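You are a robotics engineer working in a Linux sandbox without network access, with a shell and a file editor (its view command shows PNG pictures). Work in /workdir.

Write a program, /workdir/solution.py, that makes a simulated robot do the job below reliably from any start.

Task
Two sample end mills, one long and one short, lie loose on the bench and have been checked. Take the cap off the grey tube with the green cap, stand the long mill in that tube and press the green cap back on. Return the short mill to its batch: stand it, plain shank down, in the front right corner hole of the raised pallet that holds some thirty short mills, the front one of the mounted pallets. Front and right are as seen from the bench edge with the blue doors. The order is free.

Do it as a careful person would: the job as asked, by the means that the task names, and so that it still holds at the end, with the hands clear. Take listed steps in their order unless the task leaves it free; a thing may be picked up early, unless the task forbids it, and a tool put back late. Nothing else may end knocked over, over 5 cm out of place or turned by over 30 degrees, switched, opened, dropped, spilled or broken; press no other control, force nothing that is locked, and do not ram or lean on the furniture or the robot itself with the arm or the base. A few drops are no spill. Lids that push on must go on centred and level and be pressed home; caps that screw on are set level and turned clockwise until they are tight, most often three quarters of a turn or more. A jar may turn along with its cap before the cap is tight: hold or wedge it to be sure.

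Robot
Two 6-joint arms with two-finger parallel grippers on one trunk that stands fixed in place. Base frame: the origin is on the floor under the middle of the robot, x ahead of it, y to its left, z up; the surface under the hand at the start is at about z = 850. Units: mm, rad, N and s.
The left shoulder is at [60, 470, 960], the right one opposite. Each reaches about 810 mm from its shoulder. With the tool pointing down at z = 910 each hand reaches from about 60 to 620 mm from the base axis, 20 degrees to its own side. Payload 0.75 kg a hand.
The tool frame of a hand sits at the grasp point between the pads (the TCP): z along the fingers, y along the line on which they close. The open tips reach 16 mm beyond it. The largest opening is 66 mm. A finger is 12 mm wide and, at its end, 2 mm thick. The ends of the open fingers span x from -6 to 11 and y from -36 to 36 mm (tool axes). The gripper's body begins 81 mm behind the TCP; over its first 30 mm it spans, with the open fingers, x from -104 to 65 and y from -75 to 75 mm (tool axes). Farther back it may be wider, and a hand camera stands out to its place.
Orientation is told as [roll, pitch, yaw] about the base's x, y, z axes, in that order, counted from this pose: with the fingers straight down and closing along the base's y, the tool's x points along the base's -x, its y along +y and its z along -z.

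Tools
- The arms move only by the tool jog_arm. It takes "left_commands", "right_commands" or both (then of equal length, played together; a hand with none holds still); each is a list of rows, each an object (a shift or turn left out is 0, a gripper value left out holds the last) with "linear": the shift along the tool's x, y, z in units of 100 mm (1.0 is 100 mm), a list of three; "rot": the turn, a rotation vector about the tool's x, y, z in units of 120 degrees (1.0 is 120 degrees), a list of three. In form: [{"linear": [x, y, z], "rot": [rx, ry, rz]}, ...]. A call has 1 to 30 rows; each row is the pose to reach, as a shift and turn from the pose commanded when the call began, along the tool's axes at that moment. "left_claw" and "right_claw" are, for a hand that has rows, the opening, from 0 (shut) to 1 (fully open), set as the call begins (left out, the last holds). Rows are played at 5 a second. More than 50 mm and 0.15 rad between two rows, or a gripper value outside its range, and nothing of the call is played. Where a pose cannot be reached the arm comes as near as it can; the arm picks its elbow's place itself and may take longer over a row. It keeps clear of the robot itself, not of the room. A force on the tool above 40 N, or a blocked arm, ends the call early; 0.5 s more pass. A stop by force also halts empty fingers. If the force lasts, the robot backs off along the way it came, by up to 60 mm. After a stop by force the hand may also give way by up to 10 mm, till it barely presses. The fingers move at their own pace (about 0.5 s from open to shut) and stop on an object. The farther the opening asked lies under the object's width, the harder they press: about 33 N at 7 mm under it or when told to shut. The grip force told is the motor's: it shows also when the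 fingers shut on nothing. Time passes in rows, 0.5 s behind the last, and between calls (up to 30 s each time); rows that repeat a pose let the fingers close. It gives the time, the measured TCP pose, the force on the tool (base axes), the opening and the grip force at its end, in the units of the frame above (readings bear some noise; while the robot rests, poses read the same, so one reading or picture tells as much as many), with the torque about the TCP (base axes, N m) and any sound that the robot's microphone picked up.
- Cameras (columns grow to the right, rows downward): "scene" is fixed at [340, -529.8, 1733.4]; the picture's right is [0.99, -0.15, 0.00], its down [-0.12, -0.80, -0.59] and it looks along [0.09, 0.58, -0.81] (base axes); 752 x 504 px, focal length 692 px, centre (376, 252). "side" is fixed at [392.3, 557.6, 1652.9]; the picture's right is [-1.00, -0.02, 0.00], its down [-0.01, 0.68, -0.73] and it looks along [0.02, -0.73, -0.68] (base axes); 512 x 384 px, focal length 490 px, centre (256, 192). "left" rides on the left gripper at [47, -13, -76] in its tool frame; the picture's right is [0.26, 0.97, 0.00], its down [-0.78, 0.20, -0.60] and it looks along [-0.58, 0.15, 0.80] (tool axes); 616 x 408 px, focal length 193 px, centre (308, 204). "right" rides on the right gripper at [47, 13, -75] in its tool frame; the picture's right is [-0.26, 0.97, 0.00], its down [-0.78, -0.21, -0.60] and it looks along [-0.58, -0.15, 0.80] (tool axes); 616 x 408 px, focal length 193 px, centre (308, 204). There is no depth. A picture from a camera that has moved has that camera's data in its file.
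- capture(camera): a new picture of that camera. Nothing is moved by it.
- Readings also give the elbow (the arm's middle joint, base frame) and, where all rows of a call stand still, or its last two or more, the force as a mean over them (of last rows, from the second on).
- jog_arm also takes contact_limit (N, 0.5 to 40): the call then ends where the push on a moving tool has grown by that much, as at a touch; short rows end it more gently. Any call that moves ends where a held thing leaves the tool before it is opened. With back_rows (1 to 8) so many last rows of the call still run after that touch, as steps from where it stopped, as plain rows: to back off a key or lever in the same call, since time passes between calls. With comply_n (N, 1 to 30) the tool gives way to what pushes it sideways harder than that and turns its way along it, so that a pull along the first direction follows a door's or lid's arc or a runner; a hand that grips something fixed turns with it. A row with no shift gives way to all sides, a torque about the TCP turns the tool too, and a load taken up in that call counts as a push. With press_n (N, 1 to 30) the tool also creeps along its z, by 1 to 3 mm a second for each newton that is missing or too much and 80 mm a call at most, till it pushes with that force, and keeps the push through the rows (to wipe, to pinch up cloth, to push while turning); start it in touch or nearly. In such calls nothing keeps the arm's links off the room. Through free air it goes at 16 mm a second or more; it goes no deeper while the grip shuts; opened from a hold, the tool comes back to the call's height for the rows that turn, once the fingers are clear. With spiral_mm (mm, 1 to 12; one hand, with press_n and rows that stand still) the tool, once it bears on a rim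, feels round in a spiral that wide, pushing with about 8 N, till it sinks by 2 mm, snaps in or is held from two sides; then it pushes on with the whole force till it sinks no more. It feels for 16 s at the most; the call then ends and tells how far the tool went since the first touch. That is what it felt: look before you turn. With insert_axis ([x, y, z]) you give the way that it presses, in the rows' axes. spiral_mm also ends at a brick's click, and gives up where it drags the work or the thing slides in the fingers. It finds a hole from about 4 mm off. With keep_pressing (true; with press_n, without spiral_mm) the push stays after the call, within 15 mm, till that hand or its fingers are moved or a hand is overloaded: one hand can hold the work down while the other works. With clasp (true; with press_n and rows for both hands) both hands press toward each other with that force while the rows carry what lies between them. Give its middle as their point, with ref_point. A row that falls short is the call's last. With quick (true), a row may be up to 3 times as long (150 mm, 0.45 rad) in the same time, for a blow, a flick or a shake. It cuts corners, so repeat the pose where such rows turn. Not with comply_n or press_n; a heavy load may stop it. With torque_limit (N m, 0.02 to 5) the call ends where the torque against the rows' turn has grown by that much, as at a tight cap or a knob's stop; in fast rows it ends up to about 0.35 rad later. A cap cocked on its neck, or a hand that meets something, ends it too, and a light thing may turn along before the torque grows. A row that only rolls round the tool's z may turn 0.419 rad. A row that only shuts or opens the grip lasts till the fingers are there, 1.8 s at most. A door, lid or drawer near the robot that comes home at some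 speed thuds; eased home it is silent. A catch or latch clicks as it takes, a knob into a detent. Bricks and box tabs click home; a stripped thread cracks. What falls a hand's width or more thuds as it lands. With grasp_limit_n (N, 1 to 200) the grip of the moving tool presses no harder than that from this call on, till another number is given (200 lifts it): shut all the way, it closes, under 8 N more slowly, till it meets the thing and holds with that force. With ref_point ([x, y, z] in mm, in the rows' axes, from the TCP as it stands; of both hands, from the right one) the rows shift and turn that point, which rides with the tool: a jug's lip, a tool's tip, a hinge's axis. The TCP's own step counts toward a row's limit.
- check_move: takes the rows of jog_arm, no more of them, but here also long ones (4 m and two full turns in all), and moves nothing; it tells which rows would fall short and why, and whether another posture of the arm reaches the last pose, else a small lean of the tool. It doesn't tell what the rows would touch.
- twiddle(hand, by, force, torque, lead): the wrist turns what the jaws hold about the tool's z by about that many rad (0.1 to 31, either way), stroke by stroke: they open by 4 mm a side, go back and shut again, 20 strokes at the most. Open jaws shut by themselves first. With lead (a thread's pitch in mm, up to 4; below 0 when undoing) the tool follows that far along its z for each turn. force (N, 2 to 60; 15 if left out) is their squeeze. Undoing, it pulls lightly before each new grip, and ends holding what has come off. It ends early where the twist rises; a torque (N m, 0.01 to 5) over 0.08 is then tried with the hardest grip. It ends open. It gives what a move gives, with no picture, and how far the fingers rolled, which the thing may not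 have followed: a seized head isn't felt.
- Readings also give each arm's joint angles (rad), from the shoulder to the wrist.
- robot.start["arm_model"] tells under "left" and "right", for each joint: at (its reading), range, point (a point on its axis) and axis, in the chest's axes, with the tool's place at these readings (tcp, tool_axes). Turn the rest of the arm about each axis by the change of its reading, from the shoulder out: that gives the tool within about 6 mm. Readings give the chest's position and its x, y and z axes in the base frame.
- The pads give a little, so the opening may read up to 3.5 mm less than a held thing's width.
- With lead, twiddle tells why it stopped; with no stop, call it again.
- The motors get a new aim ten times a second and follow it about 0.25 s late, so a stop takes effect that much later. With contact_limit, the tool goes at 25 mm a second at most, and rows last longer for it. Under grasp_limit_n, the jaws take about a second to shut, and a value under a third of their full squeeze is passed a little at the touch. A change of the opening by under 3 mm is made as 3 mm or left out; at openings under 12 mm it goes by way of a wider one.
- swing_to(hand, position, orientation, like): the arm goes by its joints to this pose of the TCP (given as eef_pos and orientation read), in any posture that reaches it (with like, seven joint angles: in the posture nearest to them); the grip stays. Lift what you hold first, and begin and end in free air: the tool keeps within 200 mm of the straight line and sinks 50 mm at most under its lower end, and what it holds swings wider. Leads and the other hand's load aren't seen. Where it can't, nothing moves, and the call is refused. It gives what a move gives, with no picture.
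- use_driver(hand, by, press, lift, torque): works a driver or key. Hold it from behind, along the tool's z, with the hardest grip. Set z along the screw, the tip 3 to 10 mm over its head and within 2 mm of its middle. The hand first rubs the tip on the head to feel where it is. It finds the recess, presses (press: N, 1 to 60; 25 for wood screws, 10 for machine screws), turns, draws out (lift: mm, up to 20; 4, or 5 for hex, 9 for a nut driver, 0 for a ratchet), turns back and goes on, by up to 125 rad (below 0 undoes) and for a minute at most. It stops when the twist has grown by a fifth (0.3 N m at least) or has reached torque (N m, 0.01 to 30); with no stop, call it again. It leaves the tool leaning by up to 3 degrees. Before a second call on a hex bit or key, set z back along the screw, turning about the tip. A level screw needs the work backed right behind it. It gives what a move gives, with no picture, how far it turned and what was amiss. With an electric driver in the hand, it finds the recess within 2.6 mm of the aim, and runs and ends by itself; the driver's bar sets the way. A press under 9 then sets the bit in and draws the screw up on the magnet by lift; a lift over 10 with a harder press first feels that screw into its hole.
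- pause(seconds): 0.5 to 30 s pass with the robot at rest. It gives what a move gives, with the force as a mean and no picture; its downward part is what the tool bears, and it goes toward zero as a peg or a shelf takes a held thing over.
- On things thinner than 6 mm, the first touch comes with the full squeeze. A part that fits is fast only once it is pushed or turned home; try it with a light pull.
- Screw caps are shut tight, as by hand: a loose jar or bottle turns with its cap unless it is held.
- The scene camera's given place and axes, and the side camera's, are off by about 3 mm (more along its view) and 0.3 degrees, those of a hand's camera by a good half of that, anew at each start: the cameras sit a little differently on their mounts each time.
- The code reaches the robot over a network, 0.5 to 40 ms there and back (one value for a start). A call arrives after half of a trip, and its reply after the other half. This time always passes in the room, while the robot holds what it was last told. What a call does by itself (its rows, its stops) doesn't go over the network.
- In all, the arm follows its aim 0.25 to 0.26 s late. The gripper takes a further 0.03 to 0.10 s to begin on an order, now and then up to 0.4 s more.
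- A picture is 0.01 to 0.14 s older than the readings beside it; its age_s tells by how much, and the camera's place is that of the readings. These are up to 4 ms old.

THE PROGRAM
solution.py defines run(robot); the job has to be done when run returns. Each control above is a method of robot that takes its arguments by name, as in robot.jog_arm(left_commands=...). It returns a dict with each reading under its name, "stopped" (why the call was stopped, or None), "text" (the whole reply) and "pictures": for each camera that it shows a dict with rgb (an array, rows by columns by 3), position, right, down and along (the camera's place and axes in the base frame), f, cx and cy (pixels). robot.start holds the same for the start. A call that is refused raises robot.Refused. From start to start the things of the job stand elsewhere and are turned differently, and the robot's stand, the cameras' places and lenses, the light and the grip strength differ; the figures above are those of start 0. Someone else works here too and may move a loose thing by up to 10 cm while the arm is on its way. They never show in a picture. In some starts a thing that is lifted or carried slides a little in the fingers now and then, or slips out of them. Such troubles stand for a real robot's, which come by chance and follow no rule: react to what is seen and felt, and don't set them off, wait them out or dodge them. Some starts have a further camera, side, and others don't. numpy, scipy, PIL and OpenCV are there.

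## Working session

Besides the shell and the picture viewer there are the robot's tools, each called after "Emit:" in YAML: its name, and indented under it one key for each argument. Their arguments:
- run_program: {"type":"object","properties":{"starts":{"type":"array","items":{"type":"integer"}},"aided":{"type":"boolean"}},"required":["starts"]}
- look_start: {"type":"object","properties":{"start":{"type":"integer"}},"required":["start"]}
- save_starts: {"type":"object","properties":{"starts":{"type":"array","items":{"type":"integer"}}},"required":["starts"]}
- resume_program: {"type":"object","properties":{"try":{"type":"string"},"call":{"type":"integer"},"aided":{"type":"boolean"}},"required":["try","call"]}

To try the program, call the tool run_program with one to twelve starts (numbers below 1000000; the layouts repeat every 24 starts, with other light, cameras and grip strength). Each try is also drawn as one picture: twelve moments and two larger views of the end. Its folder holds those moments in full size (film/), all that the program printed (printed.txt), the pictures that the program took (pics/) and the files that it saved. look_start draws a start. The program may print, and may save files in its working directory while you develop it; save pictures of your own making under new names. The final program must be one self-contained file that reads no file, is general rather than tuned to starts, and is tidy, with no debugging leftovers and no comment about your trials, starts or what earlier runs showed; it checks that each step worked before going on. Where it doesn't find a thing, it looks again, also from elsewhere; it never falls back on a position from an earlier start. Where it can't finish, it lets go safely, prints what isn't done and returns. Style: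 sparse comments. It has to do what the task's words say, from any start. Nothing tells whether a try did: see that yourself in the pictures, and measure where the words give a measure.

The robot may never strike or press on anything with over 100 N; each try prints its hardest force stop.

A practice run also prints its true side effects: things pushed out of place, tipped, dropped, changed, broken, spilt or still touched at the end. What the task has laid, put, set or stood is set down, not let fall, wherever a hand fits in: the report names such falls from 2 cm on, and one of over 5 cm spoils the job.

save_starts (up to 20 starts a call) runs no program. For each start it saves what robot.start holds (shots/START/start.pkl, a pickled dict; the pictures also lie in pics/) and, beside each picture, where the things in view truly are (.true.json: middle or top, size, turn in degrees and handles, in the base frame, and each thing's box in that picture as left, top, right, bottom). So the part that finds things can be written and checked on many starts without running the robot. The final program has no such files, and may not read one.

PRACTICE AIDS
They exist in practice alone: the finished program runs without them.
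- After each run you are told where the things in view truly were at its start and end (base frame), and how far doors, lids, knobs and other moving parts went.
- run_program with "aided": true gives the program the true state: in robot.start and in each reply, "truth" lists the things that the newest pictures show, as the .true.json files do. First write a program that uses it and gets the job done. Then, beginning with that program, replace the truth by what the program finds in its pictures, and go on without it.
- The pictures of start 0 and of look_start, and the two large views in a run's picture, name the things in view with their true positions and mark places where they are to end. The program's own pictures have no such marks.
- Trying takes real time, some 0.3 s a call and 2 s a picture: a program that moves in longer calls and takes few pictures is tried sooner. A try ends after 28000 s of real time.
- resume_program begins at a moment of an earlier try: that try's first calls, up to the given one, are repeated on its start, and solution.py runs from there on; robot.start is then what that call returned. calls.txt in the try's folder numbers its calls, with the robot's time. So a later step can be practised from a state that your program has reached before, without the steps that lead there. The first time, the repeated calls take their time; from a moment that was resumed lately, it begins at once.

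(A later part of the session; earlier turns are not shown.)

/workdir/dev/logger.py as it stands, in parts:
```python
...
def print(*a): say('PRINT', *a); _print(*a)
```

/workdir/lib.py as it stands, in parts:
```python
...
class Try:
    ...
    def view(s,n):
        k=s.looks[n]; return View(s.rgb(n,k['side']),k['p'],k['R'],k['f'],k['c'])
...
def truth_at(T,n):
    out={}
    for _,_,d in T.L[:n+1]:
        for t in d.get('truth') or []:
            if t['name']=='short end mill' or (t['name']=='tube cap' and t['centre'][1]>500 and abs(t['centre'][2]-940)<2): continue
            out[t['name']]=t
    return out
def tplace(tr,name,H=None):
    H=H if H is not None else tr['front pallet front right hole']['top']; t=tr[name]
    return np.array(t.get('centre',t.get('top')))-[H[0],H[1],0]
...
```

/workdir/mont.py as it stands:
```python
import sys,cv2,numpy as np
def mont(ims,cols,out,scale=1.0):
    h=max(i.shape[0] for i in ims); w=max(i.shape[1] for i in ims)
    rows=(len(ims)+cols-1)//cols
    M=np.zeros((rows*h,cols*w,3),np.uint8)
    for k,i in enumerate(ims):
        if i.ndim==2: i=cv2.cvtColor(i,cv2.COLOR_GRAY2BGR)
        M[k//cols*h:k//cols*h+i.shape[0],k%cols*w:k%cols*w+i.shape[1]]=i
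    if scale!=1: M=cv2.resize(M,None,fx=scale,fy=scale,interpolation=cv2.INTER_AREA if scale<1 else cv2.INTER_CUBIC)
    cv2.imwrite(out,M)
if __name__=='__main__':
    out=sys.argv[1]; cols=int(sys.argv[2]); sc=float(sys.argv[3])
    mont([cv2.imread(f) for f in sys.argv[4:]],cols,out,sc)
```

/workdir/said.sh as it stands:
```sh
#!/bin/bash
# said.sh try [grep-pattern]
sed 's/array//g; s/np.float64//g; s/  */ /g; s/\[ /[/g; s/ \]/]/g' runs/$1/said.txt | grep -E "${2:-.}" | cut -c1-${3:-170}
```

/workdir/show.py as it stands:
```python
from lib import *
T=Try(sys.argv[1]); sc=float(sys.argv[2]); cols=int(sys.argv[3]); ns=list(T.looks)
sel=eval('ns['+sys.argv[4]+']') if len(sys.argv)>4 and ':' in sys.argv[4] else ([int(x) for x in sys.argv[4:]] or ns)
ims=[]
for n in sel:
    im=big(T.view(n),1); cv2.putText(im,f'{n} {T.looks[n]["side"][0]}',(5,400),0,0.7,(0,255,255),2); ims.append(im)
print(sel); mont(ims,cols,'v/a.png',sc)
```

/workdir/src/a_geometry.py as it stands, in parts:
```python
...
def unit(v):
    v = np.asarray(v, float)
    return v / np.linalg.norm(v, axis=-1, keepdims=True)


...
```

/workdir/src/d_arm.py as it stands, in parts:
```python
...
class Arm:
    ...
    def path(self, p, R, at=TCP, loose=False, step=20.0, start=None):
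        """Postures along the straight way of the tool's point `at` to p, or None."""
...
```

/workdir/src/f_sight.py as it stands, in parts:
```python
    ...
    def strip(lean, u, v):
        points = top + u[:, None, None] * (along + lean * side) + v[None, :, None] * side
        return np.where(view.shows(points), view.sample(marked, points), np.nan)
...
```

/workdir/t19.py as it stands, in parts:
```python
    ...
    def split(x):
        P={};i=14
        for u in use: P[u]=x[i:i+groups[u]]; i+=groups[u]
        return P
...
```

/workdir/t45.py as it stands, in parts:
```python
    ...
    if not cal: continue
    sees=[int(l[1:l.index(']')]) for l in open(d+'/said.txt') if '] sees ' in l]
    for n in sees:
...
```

```bash
cd /workdir && ./said.sh 018_start5 "err|on |rim|cap|askew|held tube|pull" 200 | head -80
```

```text
[124] sees left {'cap': ([-298.6, 156.9, 980.]), 'tube': ([-298.6, 156.9, 850.])}
[140] sees left {128.0: ([-292. , 256.6, 855. , 1. , -0. , 0. , 1.7]), 'cap': ([-298.2, 157.9, 980.]), 'tube': ([-298.2, 157.9, 850.])}
[191] sees left {128.0: ([-291.5, 256.5, 855. , 1. , -0. , 0. , 2.2]), 'cap': ([-297.9, 156.7, 980.]), 'tube': ([-297.9, 156.7, 850.])}
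[201] sees right {128.0: ([-290.8, 254.4, 855. , 1. , 0. , 0. , 3.]), 'cap': ([-297.5, 157.4, 980.]), 'tube': ([-297.5, 157.4, 850.])}
[208] cap_is_at 0.41 1.00
[211] cap_is_at 0.36 1.00
[217] held tube [-297.7 157.5 980.] [0.3 -0.1 0.5]
[223] cap [-297.5 156.4 979.3] 0.75
[226] cap [-297.4 156.3 979.9] 0.81
[234] pull 6 5.44 31.50
[236] pull 9 8.74 31.50
[238] pull 12 15.70 31.50
[243] rim [-297.8 156.8 983.6] [-0.9 -0.8 0.5] 1.00
[256] sees left {128.0: ([-291.5, 257.1, 855. , 1. , -0. , 0. , 3.5]), 'cap': ([-273. , 335.9, 857.])}
[290] sees left {'cap': ([-270.9, 335.5, 857.])}
[296] cap [-270.5 335.5 855.4] 0.95
[299] cap [-270.6 334.6 856.2] 0.93
[313] rim [-298.7 157. 984.] [-1.6 -2.4 -0.4] 0.93
[315] err [0.8 0.9 36.3] [-4. -0.8 35.5] [-0.2 0.2 0.1] [-1. -0.2 0.1] [0.6 0.9 0.3]
[320] err [2.4 -1.6 11.2] [-3. -4.4 9.5] [-1.1 0.8 0.7] [-1.1 -0.4 0.5] [0.7 0.5 0.3]
[321] on [0.4 0.1 12.7] [-2.7 1.6 -11.4]
[325] err [5.3 -5.3 14.] [-1.6 -6.3 14.6] [-0.2 0.5 0.5] [-2.1 0.6 1.3] [0.5 0.6 0.3]
[329] err [4.5 -3.5 10.5] [-1.8 -4.9 10.1] [0. 0.3 0.3] [-1.3 -0.3 0.8] [0.5 0.5 0.2]
[335] err [4.5 -4.1 9.4] [-2. -5.1 9.5] [-0.1 -0.2 0.] [-1.6 0.1 0.7] [0.5 0.5 0.2]
[340] err [4.6 -3.1 10.] [-2.6 -4.7 9.6] [0.6 -0.1 0.] [-1.2 0.1 0.6] [0.5 0.5 0.3]
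[344] err [3.7 -2.8 10.8] [-2.4 -4.8 10.2] [-0.5 0.4 0.5] [-1.3 -0.3 0.5] [0.5 0.5 0.3]
[345] on [0.9 -0.4 13.] [-3.3 2.6 -11.4]
[349] err [6.6 -5.5 13.8] [-0.2 -5.7 14.3] [0.3 -0.1 0.2] [-1.6 0.3 1.1] [0.5 0.6 0.2]
[355] err [6.8 -4.8 9.1] [0.7 -4. 11.9] [2.3 -1. -0.9] [-1. -0.1 0.8] [0.5 0.5 0.2]
[363] err [2.7 -4.6 9.2] [-2.4 -4.1 11.1] [0.6 -0.8 -0.4] [-1.1 0. 0.8] [0.4 0.5 0.2]
[369] err [5. -4.1 9.2] [-2.8 -4.8 7.2] [0.9 -1.8 -0.9] [-1.1 -0.1 0.7] [0.4 0.5 0.2]
[370] on [0.6 -0.2 12.6] [-2.8 2.2 -10.6]
[374] err [6.5 -5.1 13.2] [2.2 -3.1 17.2] [0.3 -1.1 0.] [-1.4 0.1 0.8] [0.4 0.6 0.3]
[382] err [3.1 -1.3 8.2] [-1.7 -2.5 9.3] [0.4 0.5 -0.2] [-0.9 -0.5 0.5] [0.4 0.4 0.2]
[388] err [3.8 -5. 9.6] [-3.5 -5.3 8.8] [0.9 -1.1 -0.4] [-1.2 0.3 0.9] [0.4 0.5 0.2]
[392] err [5.7 -6.9 9.] [-1.3 -4.2 10.5] [1.9 -3.7 -1.7] [-1.1 -0.1 0.7] [0.5 0.5 0.2]
[399] err [5.2 -3.5 8.8] [-0.1 -2.1 10.7] [0.9 -1.7 -0.8] [-1.2 -0. 0.7] [0.3 0.5 0.2]
[399] PRINT the cap sits askew in the fingers
[413] sees left {'cap': ([-240.5, 269.3, 857.])}
[419] cap [-239.3 270.1 855.4] 0.94
[422] cap [-238.5 269.8 856.] 0.95
[436] rim [-298.6 157. 983.8] [-1.9 -2.1 0.3] 0.99
[438] err [0.6 -0.3 32.7] [-4.8 -1.7 32.6] [0.4 0.7 -0.2] [-0.7 -0.2 -0.1] [0.7 1. 0.3]
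[442] err [3.6 -3.2 9.3] [-1.6 -4.7 9.4] [-0.2 1.4 0.4] [-1.4 0.1 0.6] [0.6 0.5 0.2]
[450] err [4.4 -2.8 11.5] [-0.6 -4.1 12.] [0.2 1. 0.] [-1. 0.1 0.1] [0.7 0.5 0.2]
[455] err [3.7 -3. 11.5] [-2.3 -5. 10.7] [0.3 0.9 -0.] [-1. -0.3 -0.] [0.6 0.5 0.2]
[459] err [3.8 -3.5 11.4] [-2.3 -5.2 11.] [0.1 1.1 0.1] [-1.2 0.1 0.4] [0.7 0.6 0.3]
[460] on [0.9 -1. 13.7] [-3.3 2.9 -10.9]
[464] err [7.2 -6.5 12.7] [2.1 -5.7 16.2] [1.6 -0.1 -0.8] [-0.9 0. 0.4] [0.6 0.6 0.2]
[469] err [3.5 -3.3 8.6] [-2.4 -4.1 9.4] [0.8 0.7 0.1] [-1. 0. 0.7] [0.5 0.4 0.2]
[470] on [0.3 -0.5 11.1] [-3.4 2.5 -11.]
[474] err [7.3 -5. 13.6] [1.1 -4.9 15.1] [1.9 -0.2 -0.8] [-0.4 -0.4 0.7] [0.5 0.7 0.2]
[481] err [5.4 -4.3 7.9] [-2.1 -4.6 8.4] [2.4 -0.4 -1.] [-0.4 0. 1.] [0.5 0.5 0.2]
[488] err [4.5 -4.6 9.8] [-1.7 -4.3 11.4] [1. -0.1 -0.4] [-0.8 0.5 1.1] [0.4 0.5 0.3]
[494] err [4. -2.6 9.3] [-1.9 -3.3 10.3] [0.5 0.8 -0.] [-1. -0. 1.2] [0.4 0.5 0.2]
[502] err [3.9 -4.1 9.9] [-1.4 -3.9 11.8] [0.6 0.4 -0.1] [-0.9 0.2 0.9] [0.4 0.5 0.3]
[503] on [0.6 -1.2 12.5] [-2.8 3. -10.8]
[507] err [8.3 -5.8 13.] [0.4 -5.7 14.4] [3.1 -0.7 -1.5] [-0.2 -0.1 0.5] [0.5 0.7 0.2]
[513] err [4.3 -4.2 7.6] [-2.4 -5.3 6.1] [1.1 -0.1 -0.5] [-0.6 -0. 1.] [0.4 0.4 0.2]
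[520] err [4.8 -5.6 8.6] [-2.2 -4.6 9.7] [1.3 -1. -0.9] [-1.1 0.6 1.2] [0.4 0.5 0.2]
[524] err [4.1 -3.9 9.6] [-1.9 -3.7 10.3] [0.7 0.1 -0.2] [-0.8 0.3 0.8] [0.5 0.5 0.2]
[529] err [5.8 -3.4 9.8] [0.1 -3.3 11.1] [1.9 0.1 -0.6] [-0.5 -0. 0.8] [0.5 0.5 0.2]
[530] on [2.4 -0.3 12.6] [-3.9 1.6 -10.6]
[531] PRINT the cap did not go on
[545] sees left {'cap': ([-241.8, 271. , 857.])}
[551] cap [-239.3 269.4 855.3] 0.94
[554] cap [-239. 268.9 855.6] 0.91
[568] rim [-298.5 157. 983.7] [-1. -2.7 -0.] 1.00
[570] err [-1.2 0.8 35.8] [-6.5 -2.3 34.4] [0.3 0.9 0.2] [-0.8 -0.2 0.3] [0.6 1. 0.3]
[575] err [3.3 -2.8 9.3] [-1.8 -5.3 7.8] [0.2 1. 0.3] [-1.2 0.1 1.1] [0.6 0.5 0.2]
[583] err [2.8 -1.3 10.1] [-2.9 -4.6 7.] [0.3 0.8 0.2] [-1.2 0. 0.9] [0.6 0.5 0.3]
[588] err [2. -2.1 9.8] [-2.6 -4.1 9.5] [0.2 0.8 0.2] [-1.1 0. 0.7] [0.6 0.4 0.3]
[589] on [0.1 -0.4 11.2] [-1.9 1.8 -10.4]
[593] err [4.1 -4.5 15.] [-1.7 -5.9 13.3] [1.1 -0.1 -0.2] [-0.8 0.2 0.3] [0.5 0.6 0.3]
[598] err [6.4 -4. 9.2] [-2.1 -4.8 8.1] [3.1 -0.8 -1.1] [-1.6 0.7 0.9] [0.5 0.5 0.2]
[606] err [3.2 -4.1 9.1] [-2.2 -3.8 10.6] [1.4 -0.5 -0.5] [-1.3 0.4 0.5] [0.4 0.5 0.2]
[614] err [3.6 -3.7 8.] [-3.1 -4.5 6.7] [1.7 -1. -1.1] [-1.2 0.3 0.7] [0.4 0.4 0.2]
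[615] on [0. -0.5 10.7] [-2.4 2.3 -10.2]
[619] err [6. -5.2 14.2] [-0. -6. 13.] [1.4 -0.7 -0.5] [-1.2 0.2 0.5] [0.5 0.7 0.2]
[623] err [4.5 -4.8 7.9] [-2.5 -5.2 6.4] [1.8 -1.5 -1.] [-1.4 0.2 0.6] [0.5 0.5 0.3]
```

```bash
cd /workdir && cat > t46.py <<'E'
from lib import *
np.set_printoptions(precision=1,suppress=True,linewidth=200)
T=Try(sys.argv[1]); a,b=int(sys.argv[2]),int(sys.argv[3])
for n in range(a,min(b,len(T.L))):
    name,kw,d=T.L[n]
    if name!='capture': continue
    tr=truth_at(T,n)
    names=[k for k in tr if 'tube' in k]
    if n<a+3: print(names)
    now={t['name']:t for t in d.get('truth') or []}
    out=[]
    for k in names:
        t=tr[k]
        out.append(f"{k[:12]} {tplace(tr,k)} tilt {t.get('tilt')} yaw {t.get('yaw')}")
    print(n,kw['camera'],' | '.join(out))
E
python t46.py 018_start5 205 400 | cut -c1-260; python - <<'E'
import sys; sys.path.insert(0,'/workdir')
from lib import *
T=Try('018_start5'); tr=truth_at(T,320)
for k,t in tr.items():
    if 'tube' in k: print(t)
E
```

```text
208 right long tool tu [-298.  157.  917.] tilt 0 yaw 69.0 | tube [-298.  157.  854.] tilt None yaw 69.0 | tube cap [-298.  157.  980.] tilt 0 yaw 69.0 | short tool t [-281.  676.  897.] tilt 0 yaw -90.0
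211 right long tool tu [-298.  157.  917.] tilt 0 yaw 69.0 | tube [-298.  157.  854.] tilt None yaw 69.0 | tube cap [-298.  157.  980.] tilt 0 yaw 69.0 | short tool t [-281.  676.  897.] tilt 0 yaw -90.0
217 right long tool tu [-298.  157.  917.] tilt 0 yaw 69.0 | tube [-298.  157.  854.] tilt None yaw 69.0 | tube cap [-298.  157.  980.] tilt 0 yaw 69.0 | short tool t [-281.  676.  897.] tilt 0 yaw -90.0
223 left long tool tu [-298.  157.  918.] tilt 0 yaw 69.0 | tube [-298.  157.  855.] tilt None yaw 69.0 | tube cap [-299.  157.  981.] tilt 0 yaw 69.0 | short tool t [-281.  676.  897.] tilt 0 yaw -90.0
226 left long tool tu [-298.  157.  918.] tilt 0 yaw 69.0 | tube [-298.  157.  855.] tilt None yaw 69.0 | tube cap [-299.  157.  981.] tilt 0 yaw 69.0 | short tool t [-281.  676.  897.] tilt 0 yaw -90.0
243 left long tool tu [-299.  156.  917.] tilt 0 yaw 70.0 | tube [-298.  157.  854.] tilt None yaw 70.0 | tube cap [-300.  157. 1017.] tilt 1 yaw 70.0 | short tool t [-281.  676.  897.] tilt 0 yaw -90.0
256 left long tool tu [-299.  157.  918.] tilt 0 yaw 70.0 | tube [-299.  157.  855.] tilt None yaw 70.0 | tube cap [-272.  335.  857.] tilt 0 yaw 96.0 | short tool t [-281.  676.  897.] tilt 0 yaw -90.0
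264 left long tool tu [-299.  157.  919.] tilt 0 yaw 71.0 | tube [-299.  157.  856.] tilt None yaw 71.0 | tube cap [-272.  335.  857.] tilt 0 yaw 96.0 | short tool t [-281.  676.  897.] tilt 0 yaw -90.0
269 right long tool tu [-299.  157.  919.] tilt 1 yaw 71.0 | tube [-299.  157.  856.] tilt None yaw 71.0 | tube cap [-272.  335.  857.] tilt 0 yaw 96.0 | short tool t [-281.  676.  897.] tilt 0 yaw -90.0
274 right long tool tu [-299.  157.  919.] tilt 1 yaw 71.0 | tube [-299.  157.  856.] tilt None yaw 71.0 | tube cap [-272.  335.  857.] tilt 0 yaw 96.0 | short tool t [-281.  676.  897.] tilt 0 yaw -90.0
277 right long tool tu [-299.  157.  919.] tilt 1 yaw 71.0 | tube [-299.  157.  856.] tilt None yaw 71.0 | tube cap [-272.  335.  857.] tilt 0 yaw 96.0 | short tool t [-281.  676.  897.] tilt 0 yaw -90.0
284 right long tool tu [-299.  157.  917.] tilt 2 yaw 71.0 | tube [-298.  158.  854.] tilt None yaw 71.0 | tube cap [-272.  335.  857.] tilt 0 yaw 96.0 | short tool t [-281.  676.  897.] tilt 0 yaw -90.0
290 left long tool tu [-299.  157.  917.] tilt 2 yaw 71.0 | tube [-298.  158.  854.] tilt None yaw 71.0 | tube cap [-272.  335.  857.] tilt 0 yaw 96.0 | short tool t [-281.  676.  897.] tilt 0 yaw -90.0
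296 left long tool tu [-299.  156.  917.] tilt 2 yaw 71.0 | tube [-298.  158.  854.] tilt None yaw 71.0 | tube cap [-272.  335.  857.] tilt 0 yaw 96.0 | short tool t [-281.  676.  897.] tilt 0 yaw -90.0
299 left long tool tu [-299.  156.  917.] tilt 2 yaw 71.0 | tube [-298.  158.  854.] tilt None yaw 71.0 | tube cap [-272.  335.  857.] tilt 0 yaw 96.0 | short tool t [-281.  676.  897.] tilt 0 yaw -90.0
308 left long tool tu [-299.  156.  917.] tilt 2 yaw 71.0 | tube [-298.  158.  854.] tilt None yaw 71.0 | tube cap [-271.  332.  903.] tilt 0 yaw 95.0 | short tool t [-281.  676.  897.] tilt 0 yaw -90.0
313 left long tool tu [-299.  156.  917.] tilt 2 yaw 71.0 | tube [-298.  158.  854.] tilt None yaw 71.0 | tube cap [-301.  157. 1021.] tilt 1 yaw 75.0 | short tool t [-281.  676.  897.] tilt 0 yaw -90.0
314 left long tool tu [-299.  156.  917.] tilt 2 yaw 71.0 | tube [-298.  158.  854.] tilt None yaw 71.0 | tube cap [-301.  157. 1021.] tilt 1 yaw 75.0 | short tool t [-281.  676.  897.] tilt 0 yaw -90.0
315 right long tool tu [-299.  156.  917.] tilt 2 yaw 71.0 | tube [-298.  158.  854.] tilt None yaw 71.0 | tube cap [-301.  157. 1021.] tilt 1 yaw 75.0 | short tool t [-281.  676.  897.] tilt 0 yaw -90.0
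319 left long tool tu [-299.  156.  917.] tilt 2 yaw 71.0 | tube [-298.  158.  854.] tilt None yaw 71.0 | tube cap [-299.  153.  995.] tilt 1 yaw 75.0 | short tool t [-281.  676.  897.] tilt 0 yaw -90.0
320 right long tool tu [-299.  156.  917.] tilt 2 yaw 71.0 | tube [-298.  158.  854.] tilt None yaw 71.0 | tube cap [-299.  153.  995.] tilt 1 yaw 75.0 | short tool t [-281.  676.  897.] tilt 0 yaw -90.0
324 left long tool tu [-299.  156.  917.] tilt 2 yaw 71.0 | tube [-297.  158.  854.] tilt None yaw 71.0 | tube cap [-297.  151.  999.] tilt 2 yaw 75.0 | short tool t [-281.  676.  897.] tilt 0 yaw -90.0
325 right long tool tu [-299.  156.  917.] tilt 2 yaw 71.0 | tube [-297.  158.  854.] tilt None yaw 71.0 | tube cap [-297.  151.  999.] tilt 2 yaw 75.0 | short tool t [-281.  676.  897.] tilt 0 yaw -90.0
328 left long tool tu [-299.  156.  917.] tilt 2 yaw 71.0 | tube [-297.  158.  854.] tilt None yaw 71.0 | tube cap [-298.  152.  995.] tilt 2 yaw 75.0 | short tool t [-281.  676.  897.] tilt 0 yaw -90.0
329 right long tool tu [-299.  156.  917.] tilt 2 yaw 71.0 | tube [-297.  158.  854.] tilt None yaw 71.0 | tube cap [-298.  152.  995.] tilt 2 yaw 75.0 | short tool t [-281.  676.  897.] tilt 0 yaw -90.0
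334 left long tool tu [-299.  156.  917.] tilt 2 yaw 71.0 | tube [-298.  158.  854.] tilt None yaw 71.0 | tube cap [-298.  152.  995.] tilt 2 yaw 75.0 | short tool t [-281.  676.  897.] tilt 0 yaw -90.0
335 right long tool tu [-299.  156.  917.] tilt 2 yaw 71.0 | tube [-298.  158.  854.] tilt None yaw 71.0 | tube cap [-298.  152.  995.] tilt 2 yaw 75.0 | short tool t [-281.  676.  897.] tilt 0 yaw -90.0
339 left long tool tu [-299.  156.  917.] tilt 2 yaw 71.0 | tube [-298.  158.  854.] tilt None yaw 71.0 | tube cap [-298.  153.  995.] tilt 2 yaw 75.0 | short tool t [-281.  676.  897.] tilt 0 yaw -90.0
340 right long tool tu [-299.  156.  917.] tilt 2 yaw 71.0 | tube [-298.  158.  854.] tilt None yaw 71.0 | tube cap [-298.  153.  995.] tilt 2 yaw 75.0 | short tool t [-281.  676.  897.] tilt 0 yaw -90.0
343 left long tool tu [-299.  156.  917.] tilt 2 yaw 71.0 | tube [-298.  158.  854.] tilt None yaw 71.0 | tube cap [-298.  153.  995.] tilt 2 yaw 75.0 | short tool t [-281.  676.  897.] tilt 0 yaw -90.0
344 right long tool tu [-299.  156.  917.] tilt 2 yaw 71.0 | tube [-298.  158.  854.] tilt None yaw 71.0 | tube cap [-298.  153.  995.] tilt 2 yaw 75.0 | short tool t [-281.  676.  897.] tilt 0 yaw -90.0
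348 left long tool tu [-298.  156.  917.] tilt 2 yaw 71.0 | tube [-297.  158.  854.] tilt None yaw 71.0 | tube cap [-296.  151.  999.] tilt 3 yaw 75.0 | short tool t [-281.  676.  897.] tilt 0 yaw -90.0
349 right long tool tu [-298.  156.  917.] tilt 2 yaw 71.0 | tube [-297.  158.  854.] tilt None yaw 71.0 | tube cap [-296.  151.  999.] tilt 3 yaw 75.0 | short tool t [-281.  676.  897.] tilt 0 yaw -90.0
354 left long tool tu [-299.  156.  917.] tilt 2 yaw 71.0 | tube [-298.  158.  854.] tilt None yaw 71.0 | tube cap [-297.  152.  995.] tilt 3 yaw 75.0 | short tool t [-281.  676.  897.] tilt 0 yaw -90.0
355 right long tool tu [-299.  156.  917.] tilt 2 yaw 71.0 | tube [-298.  158.  854.] tilt None yaw 71.0 | tube cap [-297.  152.  995.] tilt 3 yaw 75.0 | short tool t [-281.  676.  897.] tilt 0 yaw -90.0
362 left long tool tu [-299.  156.  917.] tilt 2 yaw 71.0 | tube [-298.  158.  854.] tilt None yaw 71.0 | tube cap [-300.  152.  995.] tilt 3 yaw 75.0 | short tool t [-281.  676.  897.] tilt 0 yaw -90.0
363 right long tool tu [-299.  156.  917.] tilt 2 yaw 71.0 | tube [-298.  158.  854.] tilt None yaw 71.0 | tube cap [-300.  152.  995.] tilt 3 yaw 75.0 | short tool t [-281.  676.  897.] tilt 0 yaw -90.0
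368 left long tool tu [-299.  156.  917.] tilt 2 yaw 71.0 | tube [-298.  158.  854.] tilt None yaw 71.0 | tube cap [-298.  154.  995.] tilt 3 yaw 75.0 | short tool t [-281.  676.  897.] tilt 0 yaw -90.0
369 right long tool tu [-299.  156.  917.] tilt 2 yaw 71.0 | tube [-298.  158.  854.] tilt None yaw 71.0 | tube cap [-298.  154.  995.] tilt 3 yaw 75.0 | short tool t [-281.  676.  897.] tilt 0 yaw -90.0
373 left long tool tu [-298.  156.  917.] tilt 2 yaw 71.0 | tube [-298.  157.  854.] tilt None yaw 71.0 | tube cap [-296.  152.  998.] tilt 5 yaw 75.0 | short tool t [-281.  676.  897.] tilt 0 yaw -90.0
374 right long tool tu [-298.  156.  917.] tilt 2 yaw 71.0 | tube [-298.  157.  854.] tilt None yaw 71.0 | tube cap [-296.  152.  999.] tilt 5 yaw 75.0 | short tool t [-281.  676.  897.] tilt 0 yaw -90.0
381 left long tool tu [-299.  156.  917.] tilt 2 yaw 71.0 | tube [-298.  158.  854.] tilt None yaw 71.0 | tube cap [-299.  154.  993.] tilt 5 yaw 75.0 | short tool t [-281.  676.  897.] tilt 0 yaw -90.0
382 right long tool tu [-299.  156.  917.] tilt 2 yaw 71.0 | tube [-298.  158.  854.] tilt None yaw 71.0 | tube cap [-299.  154.  993.] tilt 5 yaw 75.0 | short tool t [-281.  676.  897.] tilt 0 yaw -90.0
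387 left long tool tu [-299.  156.  917.] tilt 2 yaw 71.0 | tube [-298.  158.  854.] tilt None yaw 71.0 | tube cap [-299.  152.  995.] tilt 5 yaw 75.0 | short tool t [-281.  676.  897.] tilt 0 yaw -90.0
388 right long tool tu [-299.  156.  917.] tilt 2 yaw 71.0 | tube [-298.  158.  854.] tilt None yaw 71.0 | tube cap [-299.  152.  995.] tilt 5 yaw 75.0 | short tool t [-281.  676.  897.] tilt 0 yaw -90.0
391 left long tool tu [-299.  156.  917.] tilt 2 yaw 71.0 | tube [-298.  158.  854.] tilt None yaw 71.0 | tube cap [-298.  153.  996.] tilt 5 yaw 75.0 | short tool t [-281.  676.  897.] tilt 0 yaw -90.0
392 right long tool tu [-299.  156.  917.] tilt 2 yaw 71.0 | tube [-298.  158.  854.] tilt None yaw 71.0 | tube cap [-298.  153.  996.] tilt 5 yaw 75.0 | short tool t [-281.  676.  897.] tilt 0 yaw -90.0
398 left long tool tu [-299.  156.  917.] tilt 2 yaw 71.0 | tube [-298.  158.  854.] tilt None yaw 71.0 | tube cap [-298.  154.  995.] tilt 5 yaw 75.0 | short tool t [-281.  676.  897.] tilt 0 yaw -90.0
399 right long tool tu [-299.  156.  917.] tilt 2 yaw 71.0 | tube [-298.  158.  854.] tilt None yaw 71.0 | tube cap [-298.  154.  995.] tilt 5 yaw 75.0 | short tool t [-281.  676.  897.] tilt 0 yaw -90.0
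{'name': 'long tool tube', 'centre': [332.0, 100.0, 917.0], 'size': [28.0, 28.0, 134.0], 'yaw': 71.0, 'tilt': 2, 'foot_top_z': [850.0, 985.0]}
{'name': 'tube', 'top': [333.0, 102.0, 854.0], 'size': [16.0, 16.0], 'yaw': 71.0}
{'name': 'tube cap', 'centre': [332.0, 97.0, 995.0], 'size': [33.0, 32.0, 14.0], 'yaw': 75.0, 'tilt': 1, 'foot_top_z': [988.0, 1003.0]}
{'name': 'short tool tube', 'centre': [350.0, 620.0, 897.0], 'size': [28.0, 28.0, 94.0], 'yaw': -90.0, 'tilt': 0, 'foot_top_z': [850.0, 944.0]}
```

```bash
cd /workdir && python show.py 018_start5 1 2 314 315 319 320 && echo ok
```

```text
[314, 315, 319, 320]
ok
```

View /workdir/v/a.png

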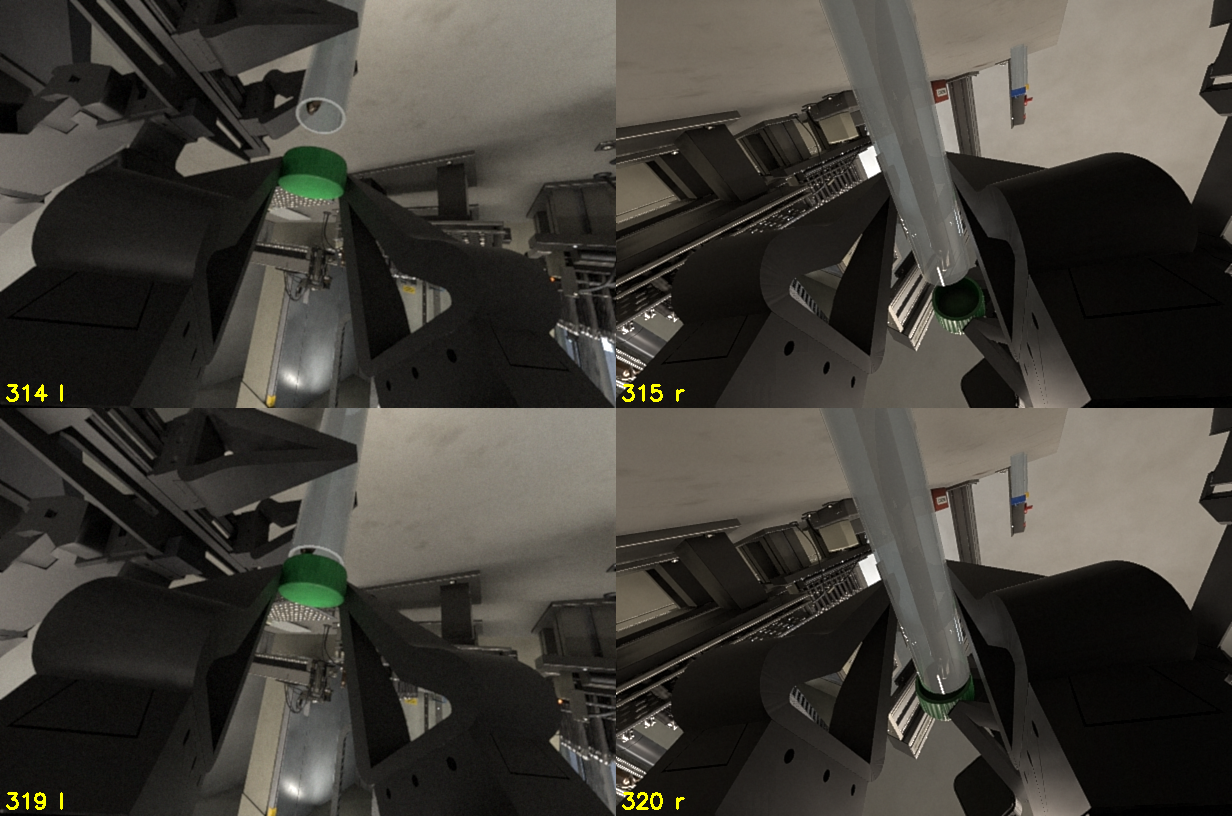

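```bash
cd /workdir && cat > t47.py <<'E'
from lib import *
import re
np.set_printoptions(precision=1,suppress=True,linewidth=200,sign=' ')
rows=[]
for d in sorted(glob.glob('runs/01[78]_start*')):
    name=os.path.basename(d); T=Try(name)
    lines=[l for l in open(d+'/said.txt') if re.match(r'\[\d+\] (err|on) ',l)]
    k=0
    for l in lines:
        n=int(l[1:l.index(']')])
        arr=[np.array([float(x) for x in re.split(r'[ ,]+',a.strip()) if x]) for a in re.findall(r'\[([^\]]*)\]',l[l.index(']')+1:])]
        if ' on ' in l[:10]:
            if name!='018_start5' or k<8: print('      on',arr[0],arr[1])
            continue
        k+=1
        tr=truth_at(T,n); cap=tplace(tr,'tube cap'); c=tplace(tr,'long tool tube'); f=tplace(tr,'tube'); rim=c+(c-f)*67/63
        v=T.view(n-1); r=unit((rim-v.p)*[1,1,0]); s=np.cross(Z,r); B=np.array([r,s,Z])
        el=np.degrees(np.arcsin(unit(v.p-rim)[2]))
        if name!='018_start5' or k<8: print(name,n,'true',B@(cap-rim),'left',B@arr[0],'right',B@arr[1],'own-held',B@arr[2],arr[4],'el %.0f'%el,'tilt',tr['tube cap']['tilt'],tr['long tool tube']['tilt'])
        rows.append((name,B@(cap-rim),B@arr[0]))
for name in sorted({r[0] for r in rows}):
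    e=np.array([r[2]-r[1] for r in rows if r[0]==name]); print(name,len(e),e.mean(0),e.std(0))
E
python t47.py
```

```text
017_start0 336 true [-2.1  0.9 34. ] left [-2.6  0.7 35. ] right [-0.9 -1.6 31.7] own-held [-2.4 -1.1  0.6] [ 0.6  0.9  0.4] el 40 tilt 1 1
017_start0 341 true [-0.7  0.8 13. ] left [  0.3   0.9  13.5] right [ 0.5 -1.  11.5] own-held [-1.8 -1.1  0.5] [ 0.6  0.5  0.3] el 31 tilt 1 1
017_start0 345 true [-0.7  0.8 14. ] left [  0.3   0.8  14.1] right [ 0.2 -1.2 12.3] own-held [-1.8 -1.   0.4] [ 0.6  0.5  0.3] el 32 tilt 1 1
017_start0 349 true [-0.7  0.8 14. ] left [  0.2   0.9  14.5] right [ 0.6 -0.7 13.2] own-held [-2.3 -1.1  0.7] [ 0.6  0.5  0.3] el 32 tilt 1 1
017_start0 354 true [-1.4  0.2 13. ] left [  0.5   0.4  13.2] right [ 0.3 -1.8 11. ] own-held [-1.9 -1.   0.5] [ 0.6  0.5  0.3] el 31 tilt 1 1
      on [ 0.7 -0.1 13.1] [-2.   1.4 -8.1]
017_start0 359 true [-0.7  0.8 13. ] left [  1.3   0.7  13.4] right [ 1.3 -1.6 10.7] own-held [-1.7 -1.2  0.5] [ 0.6  0.5  0.3] el 32 tilt 1 1
017_start0 365 true [-0.  0. 12.] left [  0.4   1.   12.4] right [ 0.4 -0.2 12.2] own-held [-2.  -1.2  0.5] [ 0.6  0.5  0.3] el 31 tilt 1 1
017_start0 369 true [-0.  0. 14.] left [  1.1   0.5  14. ] right [ 1.1 -0.5 13.9] own-held [-2.1 -1.1  0.5] [ 0.6  0.6  0.2] el 32 tilt 1 1
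017_start0 377 true [-0.7  0.8 15. ] left [-0.2  0.7 14.8] right [ 0.4 -0.5 13.6] own-held [-2.5 -1.   0.8] [ 0.6  0.6  0.3] el 32 tilt 1 1
017_start0 384 true [-0.  0. 14.] left [  0.5   0.   15.3] right [ 0.9 -0.7 15.3] own-held [-2.  -1.1  0.5] [ 0.6  0.6  0.3] el 32 tilt 1 1
      on [ 0.8 -0.6 15. ] [-2.7  2.  -8.8]
017_start0 389 true [  2.1   0.6  15. ] left [  2.3   0.7  14.9] right [ 2.4 -1.5 12.8] own-held [-1.7 -1.   0.2] [ 0.5  0.6  0.2] el 33 tilt 3 1
017_start0 396 true [ 0.6 -0.7 13. ] left [  1.1   0.9  12.6] right [ 1.4 -1.3 11.4] own-held [-1.9 -0.9  0.3] [ 0.5  0.5  0.2] el 32 tilt 2 1
017_start0 400 true [-0.8 -0.6 15. ] left [  1.    0.5  14.2] right [ 0.4 -1.2 13. ] own-held [-1.2 -1.2  0.1] [ 0.6  0.5  0.3] el 32 tilt 2 1
017_start0 405 true [  1.5   1.4  13. ] left [  1.4   1.2  13.9] right [ 0.9 -0.8 12.5] own-held [-1.1 -1.   0.1] [ 0.6  0.5  0.3] el 32 tilt 2 1
017_start0 412 true [-0.  0. 13.] left [  1.7   0.2  12.8] right [ 0.7 -2.6 10.8] own-held [-1.3 -1.1  0.1] [ 0.6  0.5  0.3] el 32 tilt 3 1
      on [ 0.9 -0.5 13.1] [ 0.4 -0.2 -0.1]
017_start1 361 true [-0.7 -0.7 35. ] left [  2.3   0.   34.6] right [ 0.5 -0.6 34.3] own-held [ 1.8 -0.  -1. ] [ 0.8  1.   0.4] el 40 tilt 1 0
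017_start1 369 true [-2.1  0.7 11. ] left [ 1.9  1.2  8.9] right [-0.6  1.9  9.9] own-held [ 2.3 -0.2 -1.4] [ 0.6  0.4  0.2] el 30 tilt 1 0
017_start1 376 true [-1.4  0.  14. ] left [  1.5   0.9  12.4] right [-0.6  0.1 11.3] own-held [ 1.6 -0.1 -1. ] [ 0.7  0.5  0.3] el 31 tilt 1 0
017_start1 380 true [-1.4  0.  13. ] left [  1.8   0.5  11.2] right [-0.2  1.6 12.8] own-held [ 1.8 -0.  -1.1] [ 0.7  0.5  0.2] el 31 tilt 1 0
      on [  0.2   0.6  12.5] [-0.8  0.7 -2.1]
017_start2 303 true [-1.6  1.3 37. ] left [  0.1   1.4  37.1] right [-0.3 -0.9 36.5] own-held [-0.7  0.1  0. ] [ 0.7  1.   0.3] el 40 tilt 1 1
017_start2 307 true [  0.6   0.8  12. ] left [  1.7   0.5  11.9] right [ 0.9 -1.8 11.6] own-held [-0.7  0.1  0.1] [ 0.6  0.5  0.3] el 31 tilt 1 1
017_start2 313 true [-0.  0. 13.] left [  1.5   0.5  13. ] right [ 0.7 -2.1 12.3] own-held [-0.6  0.1  0. ] [ 0.7  0.5  0.3] el 31 tilt 1 1
017_start2 317 true [-0.7 -0.7 12. ] left [ 0.5 -0.2 11.8] right [ 0.3 -2.1 11.8] own-held [-0.7  0.1  0.1] [ 0.6  0.5  0.2] el 30 tilt 1 1
      on [ 0.  -0.3 12. ] [-0.4  0.1  0.2]
018_start20 405 true [-0.1  0.  36. ] left [  0.1   0.8  36.4] right [ 0.1 -1.1 35.3] own-held [ 0.6  1.3 -0.6] [ 0.8  0.9  0.3] el 42 tilt 1 1
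018_start20 411 true [ 1.  -1.9 12. ] left [ 0.2 -1.5 12.3] right [ 0.4 -1.5 13.3] own-held [ 0.2  1.1 -0.4] [ 0.7  0.5  0.2] el 32 tilt 1 1
018_start20 417 true [ 0.4 -2.8 14. ] left [ 0.6 -1.2 13.6] right [-0.5 -1.  16.1] own-held [ 0.4  1.3 -0.5] [ 0.7  0.5  0.2] el 33 tilt 1 1
018_start20 421 true [ 0.2 -1.4 13. ] left [-0.8 -1.1 13.4] right [-0.6 -1.  15. ] own-held [ 0.   1.1 -0.3] [ 0.7  0.5  0.2] el 32 tilt 1 1
018_start20 426 true [-0.4 -2.2 13. ] left [-0.1 -1.3 13. ] right [-0.8 -0.8 15.2] own-held [ 0.3  1.1 -0.4] [ 0.7  0.5  0.2] el 32 tilt 1 1
      on [-1.4 -0.3 13.3] [-1.8  1.  -8.5]
018_start20 431 true [ 1.8 -2.5 15. ] left [ 2.7 -1.4 13.7] right [ 0.9 -1.4 16.1] own-held [ 1.2  1.2 -0.9] [ 0.6  0.6  0.2] el 33 tilt 2 1
018_start20 437 true [ 1.  -1.9 13. ] left [ 1.6 -1.2 12.8] right [ 0.  -1.1 14.9] own-held [ 1.6  1.3 -1.1] [ 0.6  0.4  0.2] el 32 tilt 2 1
018_start20 443 true [-0.4 -2.2 13. ] left [ 0.6 -1.6 12.2] right [-0.7 -1.1 14.2] own-held [ 1.1  1.2 -0.8] [ 0.6  0.5  0.2] el 32 tilt 2 1
018_start20 447 true [ 0.4 -2.8 14. ] left [ 1.9 -1.8 12.9] right [-0.1 -1.9 15.3] own-held [ 1.1  1.2 -0.9] [ 0.6  0.5  0.2] el 33 tilt 2 1
018_start20 451 true [ 1.  -1.9 13. ] left [ 1.1 -1.3 12.6] right [ 0.  -2.4 12.6] own-held [ 1.   1.2 -0.8] [ 0.6  0.5  0.3] el 32 tilt 2 1
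      on [-1.3 -0.3 13.7] [-1.8  2.1 -8.9]
018_start20 456 true [ 3.8 -1.5 16. ] left [ 5.7 -0.1 14.3] right [ 2.8 -1.  16.5] own-held [ 2.5  1.6 -1.5] [ 0.6  0.6  0.2] el 34 tilt 3 1
018_start20 464 true [ 0.4 -2.8 13. ] left [ 1.2 -1.6 12. ] right [ 0.1 -1.8 14. ] own-held [ 1.1  1.7 -1.1] [ 0.6  0.5  0.2] el 32 tilt 3 1
018_start20 468 true [ 1.  -1.9 13. ] left [ 2.1 -1.3 12. ] right [ 0.  -1.5 14.4] own-held [ 1.5  1.2 -1.2] [ 0.6  0.5  0.2] el 32 tilt 3 1
018_start20 474 true [ 0.4 -2.8 12. ] left [ 1.7 -1.5 11.4] right [ 0.2 -2.8 11.5] own-held [ 1.6  1.3 -1.2] [ 0.6  0.5  0.3] el 32 tilt 3 1
018_start20 478 true [ 1.  -1.9 13. ] left [ 1.6 -1.3 11.7] right [-0.3 -1.  14.7] own-held [ 1.3  1.3 -1.2] [ 0.5  0.5  0.2] el 32 tilt 3 1
      on [-1.2 -0.5 12.9] [-1.5  1.5 -8.3]
018_start20 483 true [ 2.4 -1.7 15. ] left [ 3.4 -1.2 14.2] right [ 1.6 -1.5 16.4] own-held [ 1.2  1.3 -0.9] [ 0.6  0.5  0.2] el 34 tilt 3 1
018_start20 489 true [ 1.  -1.9 13. ] left [ 1.7 -1.5 12.2] right [ 0.3 -2.1 13.4] own-held [ 1.6  1.3 -1.3] [ 0.6  0.5  0.2] el 32 tilt 3 1
018_start20 497 true [ 0.4 -2.8 13. ] left [ 1.9 -2.2 12.2] right [ 0.3 -3.7 12.7] own-held [ 1.6  1.3 -1.2] [ 0.6  0.5  0.3] el 32 tilt 3 1
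018_start20 504 true [ 0.4 -2.8 13. ] left [ 2.2 -1.7 11.9] right [-0.1 -1.4 15.2] own-held [ 1.6  1.3 -1.2] [ 0.6  0.5  0.2] el 32 tilt 3 1
018_start20 512 true [-0.1  0.  13. ] left [  0.7   0.3  11.9] right [-0.5  0.6 13.7] own-held [ 1.2  1.2 -1. ] [ 0.6  0.4  0.2] el 32 tilt 3 1
      on [  0.1   0.5  12.6] [-2.3  2.2 -8.6]
018_start20 555 true [ 1.6 -1.1 35. ] left [ 1.6 -0.3 35.6] right [ 1.6 -2.  35.8] own-held [ 1.   1.1 -0.6] [ 0.7  0.9  0.3] el 41 tilt 1 1
018_start20 560 true [ 0.2 -1.4 13. ] left [ 0.9 -0.4 12.3] right [ 0.2 -0.3 14.8] own-held [ 0.6  1.  -0.3] [ 0.7  0.5  0.2] el 31 tilt 1 1
      on [-0.1 -0.3 12.7] [-1.1 -0.3  0.7]
018_start4 318 true [ 2.2 -0.5 32. ] left [ 1.3 -0.6 32.9] right [ 1.7 -1.9 32.3] own-held [ 0.7 -1.1 -1. ] [ 0.7  0.9  0.3] el 41 tilt 1 1
018_start4 323 true [  0.6   0.8  12. ] left [  1.5   0.9  11.6] right [ 0.9 -0.  12.3] own-held [ 0.6 -1.1 -1. ] [ 0.7  0.5  0.1] el 32 tilt 1 1
018_start4 327 true [  0.6   0.8  13. ] left [  1.1   0.5  12.2] right [ 0.5 -0.4 12.5] own-held [ 0.6 -1.1 -1. ] [ 0.7  0.5  0.2] el 32 tilt 1 1
018_start4 331 true [  0.6   0.8  13. ] left [  1.1   0.6  12.8] right [ 0.7 -0.4 13. ] own-held [ 0.5 -1.2 -0.9] [ 0.7  0.5  0.2] el 32 tilt 1 1
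018_start4 335 true [  0.6   0.8  13. ] left [  0.2   0.4  13.2] right [ 0.1 -0.6 12.9] own-held [ 0.6 -1.1 -1. ] [ 0.7  0.5  0.2] el 32 tilt 1 1
      on [  0.3   0.2  13.3] [ 0.8 -0.1  0.2]
018_start5 315 true [-2.8  1.6 37. ] left [-0.1  1.2 36.3] right [-2.3 -3.4 35.5] own-held [-0.3  0.   0.1] [ 0.6  0.9  0.3] el 40 tilt 1 2
018_start5 320 true [  1.4   0.1  11. ] left [  2.8   0.5  11.2] right [ 0.9 -5.3  9.5] own-held [-1.3 -0.2  0.7] [ 0.7  0.5  0.3] el 30 tilt 1 2
      on [  0.4   0.1  12.7] [ -2.7   1.6 -11.4]
018_start5 325 true [  5.    0.8  15. ] left [ 7.5 -0.2 14. ] right [ 3.2 -5.7 14.6] own-held [-0.5  0.2  0.5] [ 0.5  0.6  0.3] el 33 tilt 2 2
018_start5 329 true [  3.5   0.8  11. ] left [  5.7   0.6  10.5] right [ 2.1 -4.8 10.1] own-held [-0.2  0.2  0.3] [ 0.5  0.5  0.2] el 31 tilt 2 2
018_start5 335 true [  2.8   0.1  11. ] left [ 6.1  0.1  9.4] right [ 2.1 -5.1  9.5] own-held [ 0.1 -0.2  0. ] [ 0.5  0.5  0.2] el 30 tilt 2 2
018_start5 340 true [  2.1   0.8  11. ] left [  5.5   0.9  10. ] right [ 1.4 -5.2  9.6] own-held [ 0.5  0.3  0. ] [ 0.5  0.5  0.3] el 30 tilt 2 2
018_start5 344 true [  2.1   0.8  11. ] left [  4.6   0.5  10.8] right [ 1.5 -5.1 10.2] own-held [-0.6 -0.1  0.5] [ 0.5  0.5  0.3] el 30 tilt 2 2
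      on [ 0.9 -0.4 13. ] [ -3.3   2.6 -11.4]
018_start7 321 true [-1.5  1.4 36. ] left [-0.8  0.8 36.6] right [-2.3 -2.8 36.8] own-held [-1.2  0.1 -0.3] [ 0.7  1.   0.3] el 40 tilt 1 1
018_start7 328 true [  1.4   0.2  12. ] left [ 2.3 -0.2 11.6] right [ 1.4 -1.6 14.2] own-held [-1.1  0.2 -0.4] [ 0.6  0.5  0.2] el 31 tilt 1 1
018_start7 333 true [-0.   0.1 12. ] left [ 0.6 -0.5 11.9] right [ 0.8 -1.5 13.6] own-held [-1.5 -0.  -0.1] [ 0.6  0.5  0.2] el 31 tilt 1 1
018_start7 341 true [  0.7   0.8  14. ] left [ 0.9 -0.  14.5] right [ 0.6 -1.9 16.9] own-held [-1.6  0.1  0. ] [ 0.7  0.5  0.1] el 32 tilt 0 1
      on [ 0.3 -0.4 14.7] [-2.3  2.2 -8.9]
018_start7 346 true [ 2.1 -0.6 16. ] left [ 4.3 -0.1 15.8] right [ 1.9 -3.7 17.1] own-held [-0.4  0.3 -0.6] [ 0.6  0.6  0.1] el 33 tilt 2 1
018_start7 354 true [ 0.7 -0.6 11. ] left [  3.    0.1  10. ] right [ 1.5 -0.7 12.4] own-held [-0.1 -0.  -0.8] [ 0.6  0.5  0.1] el 30 tilt 2 1
018_start7 358 true [-0.7 -0.7 11. ] left [  2.    0.1  10.9] right [ 0.2 -1.8 13.6] own-held [-0.2 -0.1 -0.8] [ 0.6  0.5  0.1] el 30 tilt 2 1
      on [  0.1   0.   12. ] [ 0.2 -0.2  0.1]
018_start8 329 true [ 0.1 -0.  36. ] left [  0.4   0.9  36.5] right [-1.  -1.1 35.7] own-held [ 0.   0.   0.2] [ 0.7  1.   0.3] el 42 tilt 1 0
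018_start8 333 true [ 1.7 -1.2 11. ] left [ 2.3 -0.4 11. ] right [ 0.9 -1.2 10.9] own-held [ 0.1 -0.1  0.2] [ 0.6  0.5  0.2] el 32 tilt 1 0
018_start8 338 true [ 1.7 -1.2 13. ] left [ 1.7 -0.1 12.3] right [ 0.2 -0.4 12.8] own-held [ 0.1 -0.1  0.2] [ 0.5  0.5  0.2] el 32 tilt 1 0
      on [ 0.  -0.  13.3] [-0.1 -0.6  0.3]
017_start0 15 [ 0.9  0.3  0.2] [ 0.7  0.5  0.5]
017_start1 4 [ 3.3  0.7 -1.5] [ 0.4  0.2  0.6]
017_start2 4 [ 1.4  0.2 -0. ] [ 0.2  0.3  0.1]
018_start20 22 [ 0.7  0.8 -0.6] [ 0.7  0.3  0.6]
018_start4 5 [ 0.1 -0.2 -0.1] [ 0.6  0.2  0.6]
018_start5 79 [ 3.5  0.  -1.4] [ 1.9  0.8  0.9]
018_start7 7 [ 1.4 -0.1 -0.1] [ 0.9  0.7  0.5]
018_start8 3 [ 0.3  1.  -0.1] [ 0.3  0.1  0.5]
```

```bash
cd /workdir && cat build.py; ls dev; cat dev/_*.py 2>/dev/null | head -90; cat sim.py
```

```text
"""build.py [exp.py [try ckpt]]: writes solution.py; without arguments the final program (debug lines stripped)."""
import sys,glob,pickle,base64,re
s=''.join(open(f).read() for f in sorted(glob.glob('src/*.py')))
if len(sys.argv)>1:
    s+=open('dev/logger.py').read()
    ck=None
    if len(sys.argv)>2:
        L,N=pickle.load(open(f'runs/{sys.argv[2]}/log.pkl','rb'))
        n,_,ck=[x for x in N if x[1]=='ckpt' and x[2]['name'].startswith(sys.argv[3])][-1]
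        ck['reply']=[d for _,_,d in L[:n+1] if 'left_eef_pos' in d][-1]
        ck['reply']={k:v for k,v in ck['reply'].items() if k.startswith(('left','right'))}
        first=[x[2]['n'] for x in N if x[1]=='first']; n+=first[0] if first else 0
        print('resume at call',n); ck['n']=n
    s+='CK = '+(f'pickle.loads(base64.b64decode({base64.b64encode(pickle.dumps(ck))!r}))\nnote("first", n=CK["n"])' if ck else 'None')+'\n'
    s+=open(sys.argv[1]).read()+'\n\nreal_run = run\ndef run(robot):\n    dev_run(robot, main)\n'
else:
    s=re.sub(r'(?m)^ *debug\(.*\n','',s)
open('solution.py','w').write(s)
compile(s,'solution.py','exec')
full.py
g_job_draft.txt
logger.py
x1.py
x2.py
x3.py
x4.py
x5.py
x6.py
x7.py
from lib import *
class Fake:
    Refused=RuntimeError
    def __init__(s,n): s.start=pickle.load(open(f'/workdir/shots/{n}/start.pkl','rb'))
def truths(n):
    out={}
    for f in glob.glob(f'/workdir/shots/{n}/**/*.true.json',recursive=True):
        d=json.load(open(f)); d=d if isinstance(d,list) else d.get('things',d)
        for t in d: out.setdefault(t['name'],t)
    return out
def fake_job(n):
    r=Fake(n); tr=truths(n); H=np.array(tr['front pallet front right hole']['top']) if 'front pallet front right hole' in tr else np.array(tr['long sample mill']['centre'])+[290,-257,0]
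    H[2]=0; L,R=Arm(r,'left'),Arm(r,'right'); L.other,R.other=R,L
    for a in (L,R): a.model=Model(a.side,np.r_[-H,np.zeros(14)]); a.q=a.parked.copy()
    j=Job(L,R); j.places={'tube':at_height(np.array(tr['long tool tube']['centre'])-H,BENCH),SHORT:(np.array([-270,-13,855.]),X,9),LONG:(np.array([-290,257,855.]),X,9)}
    return j,H
```

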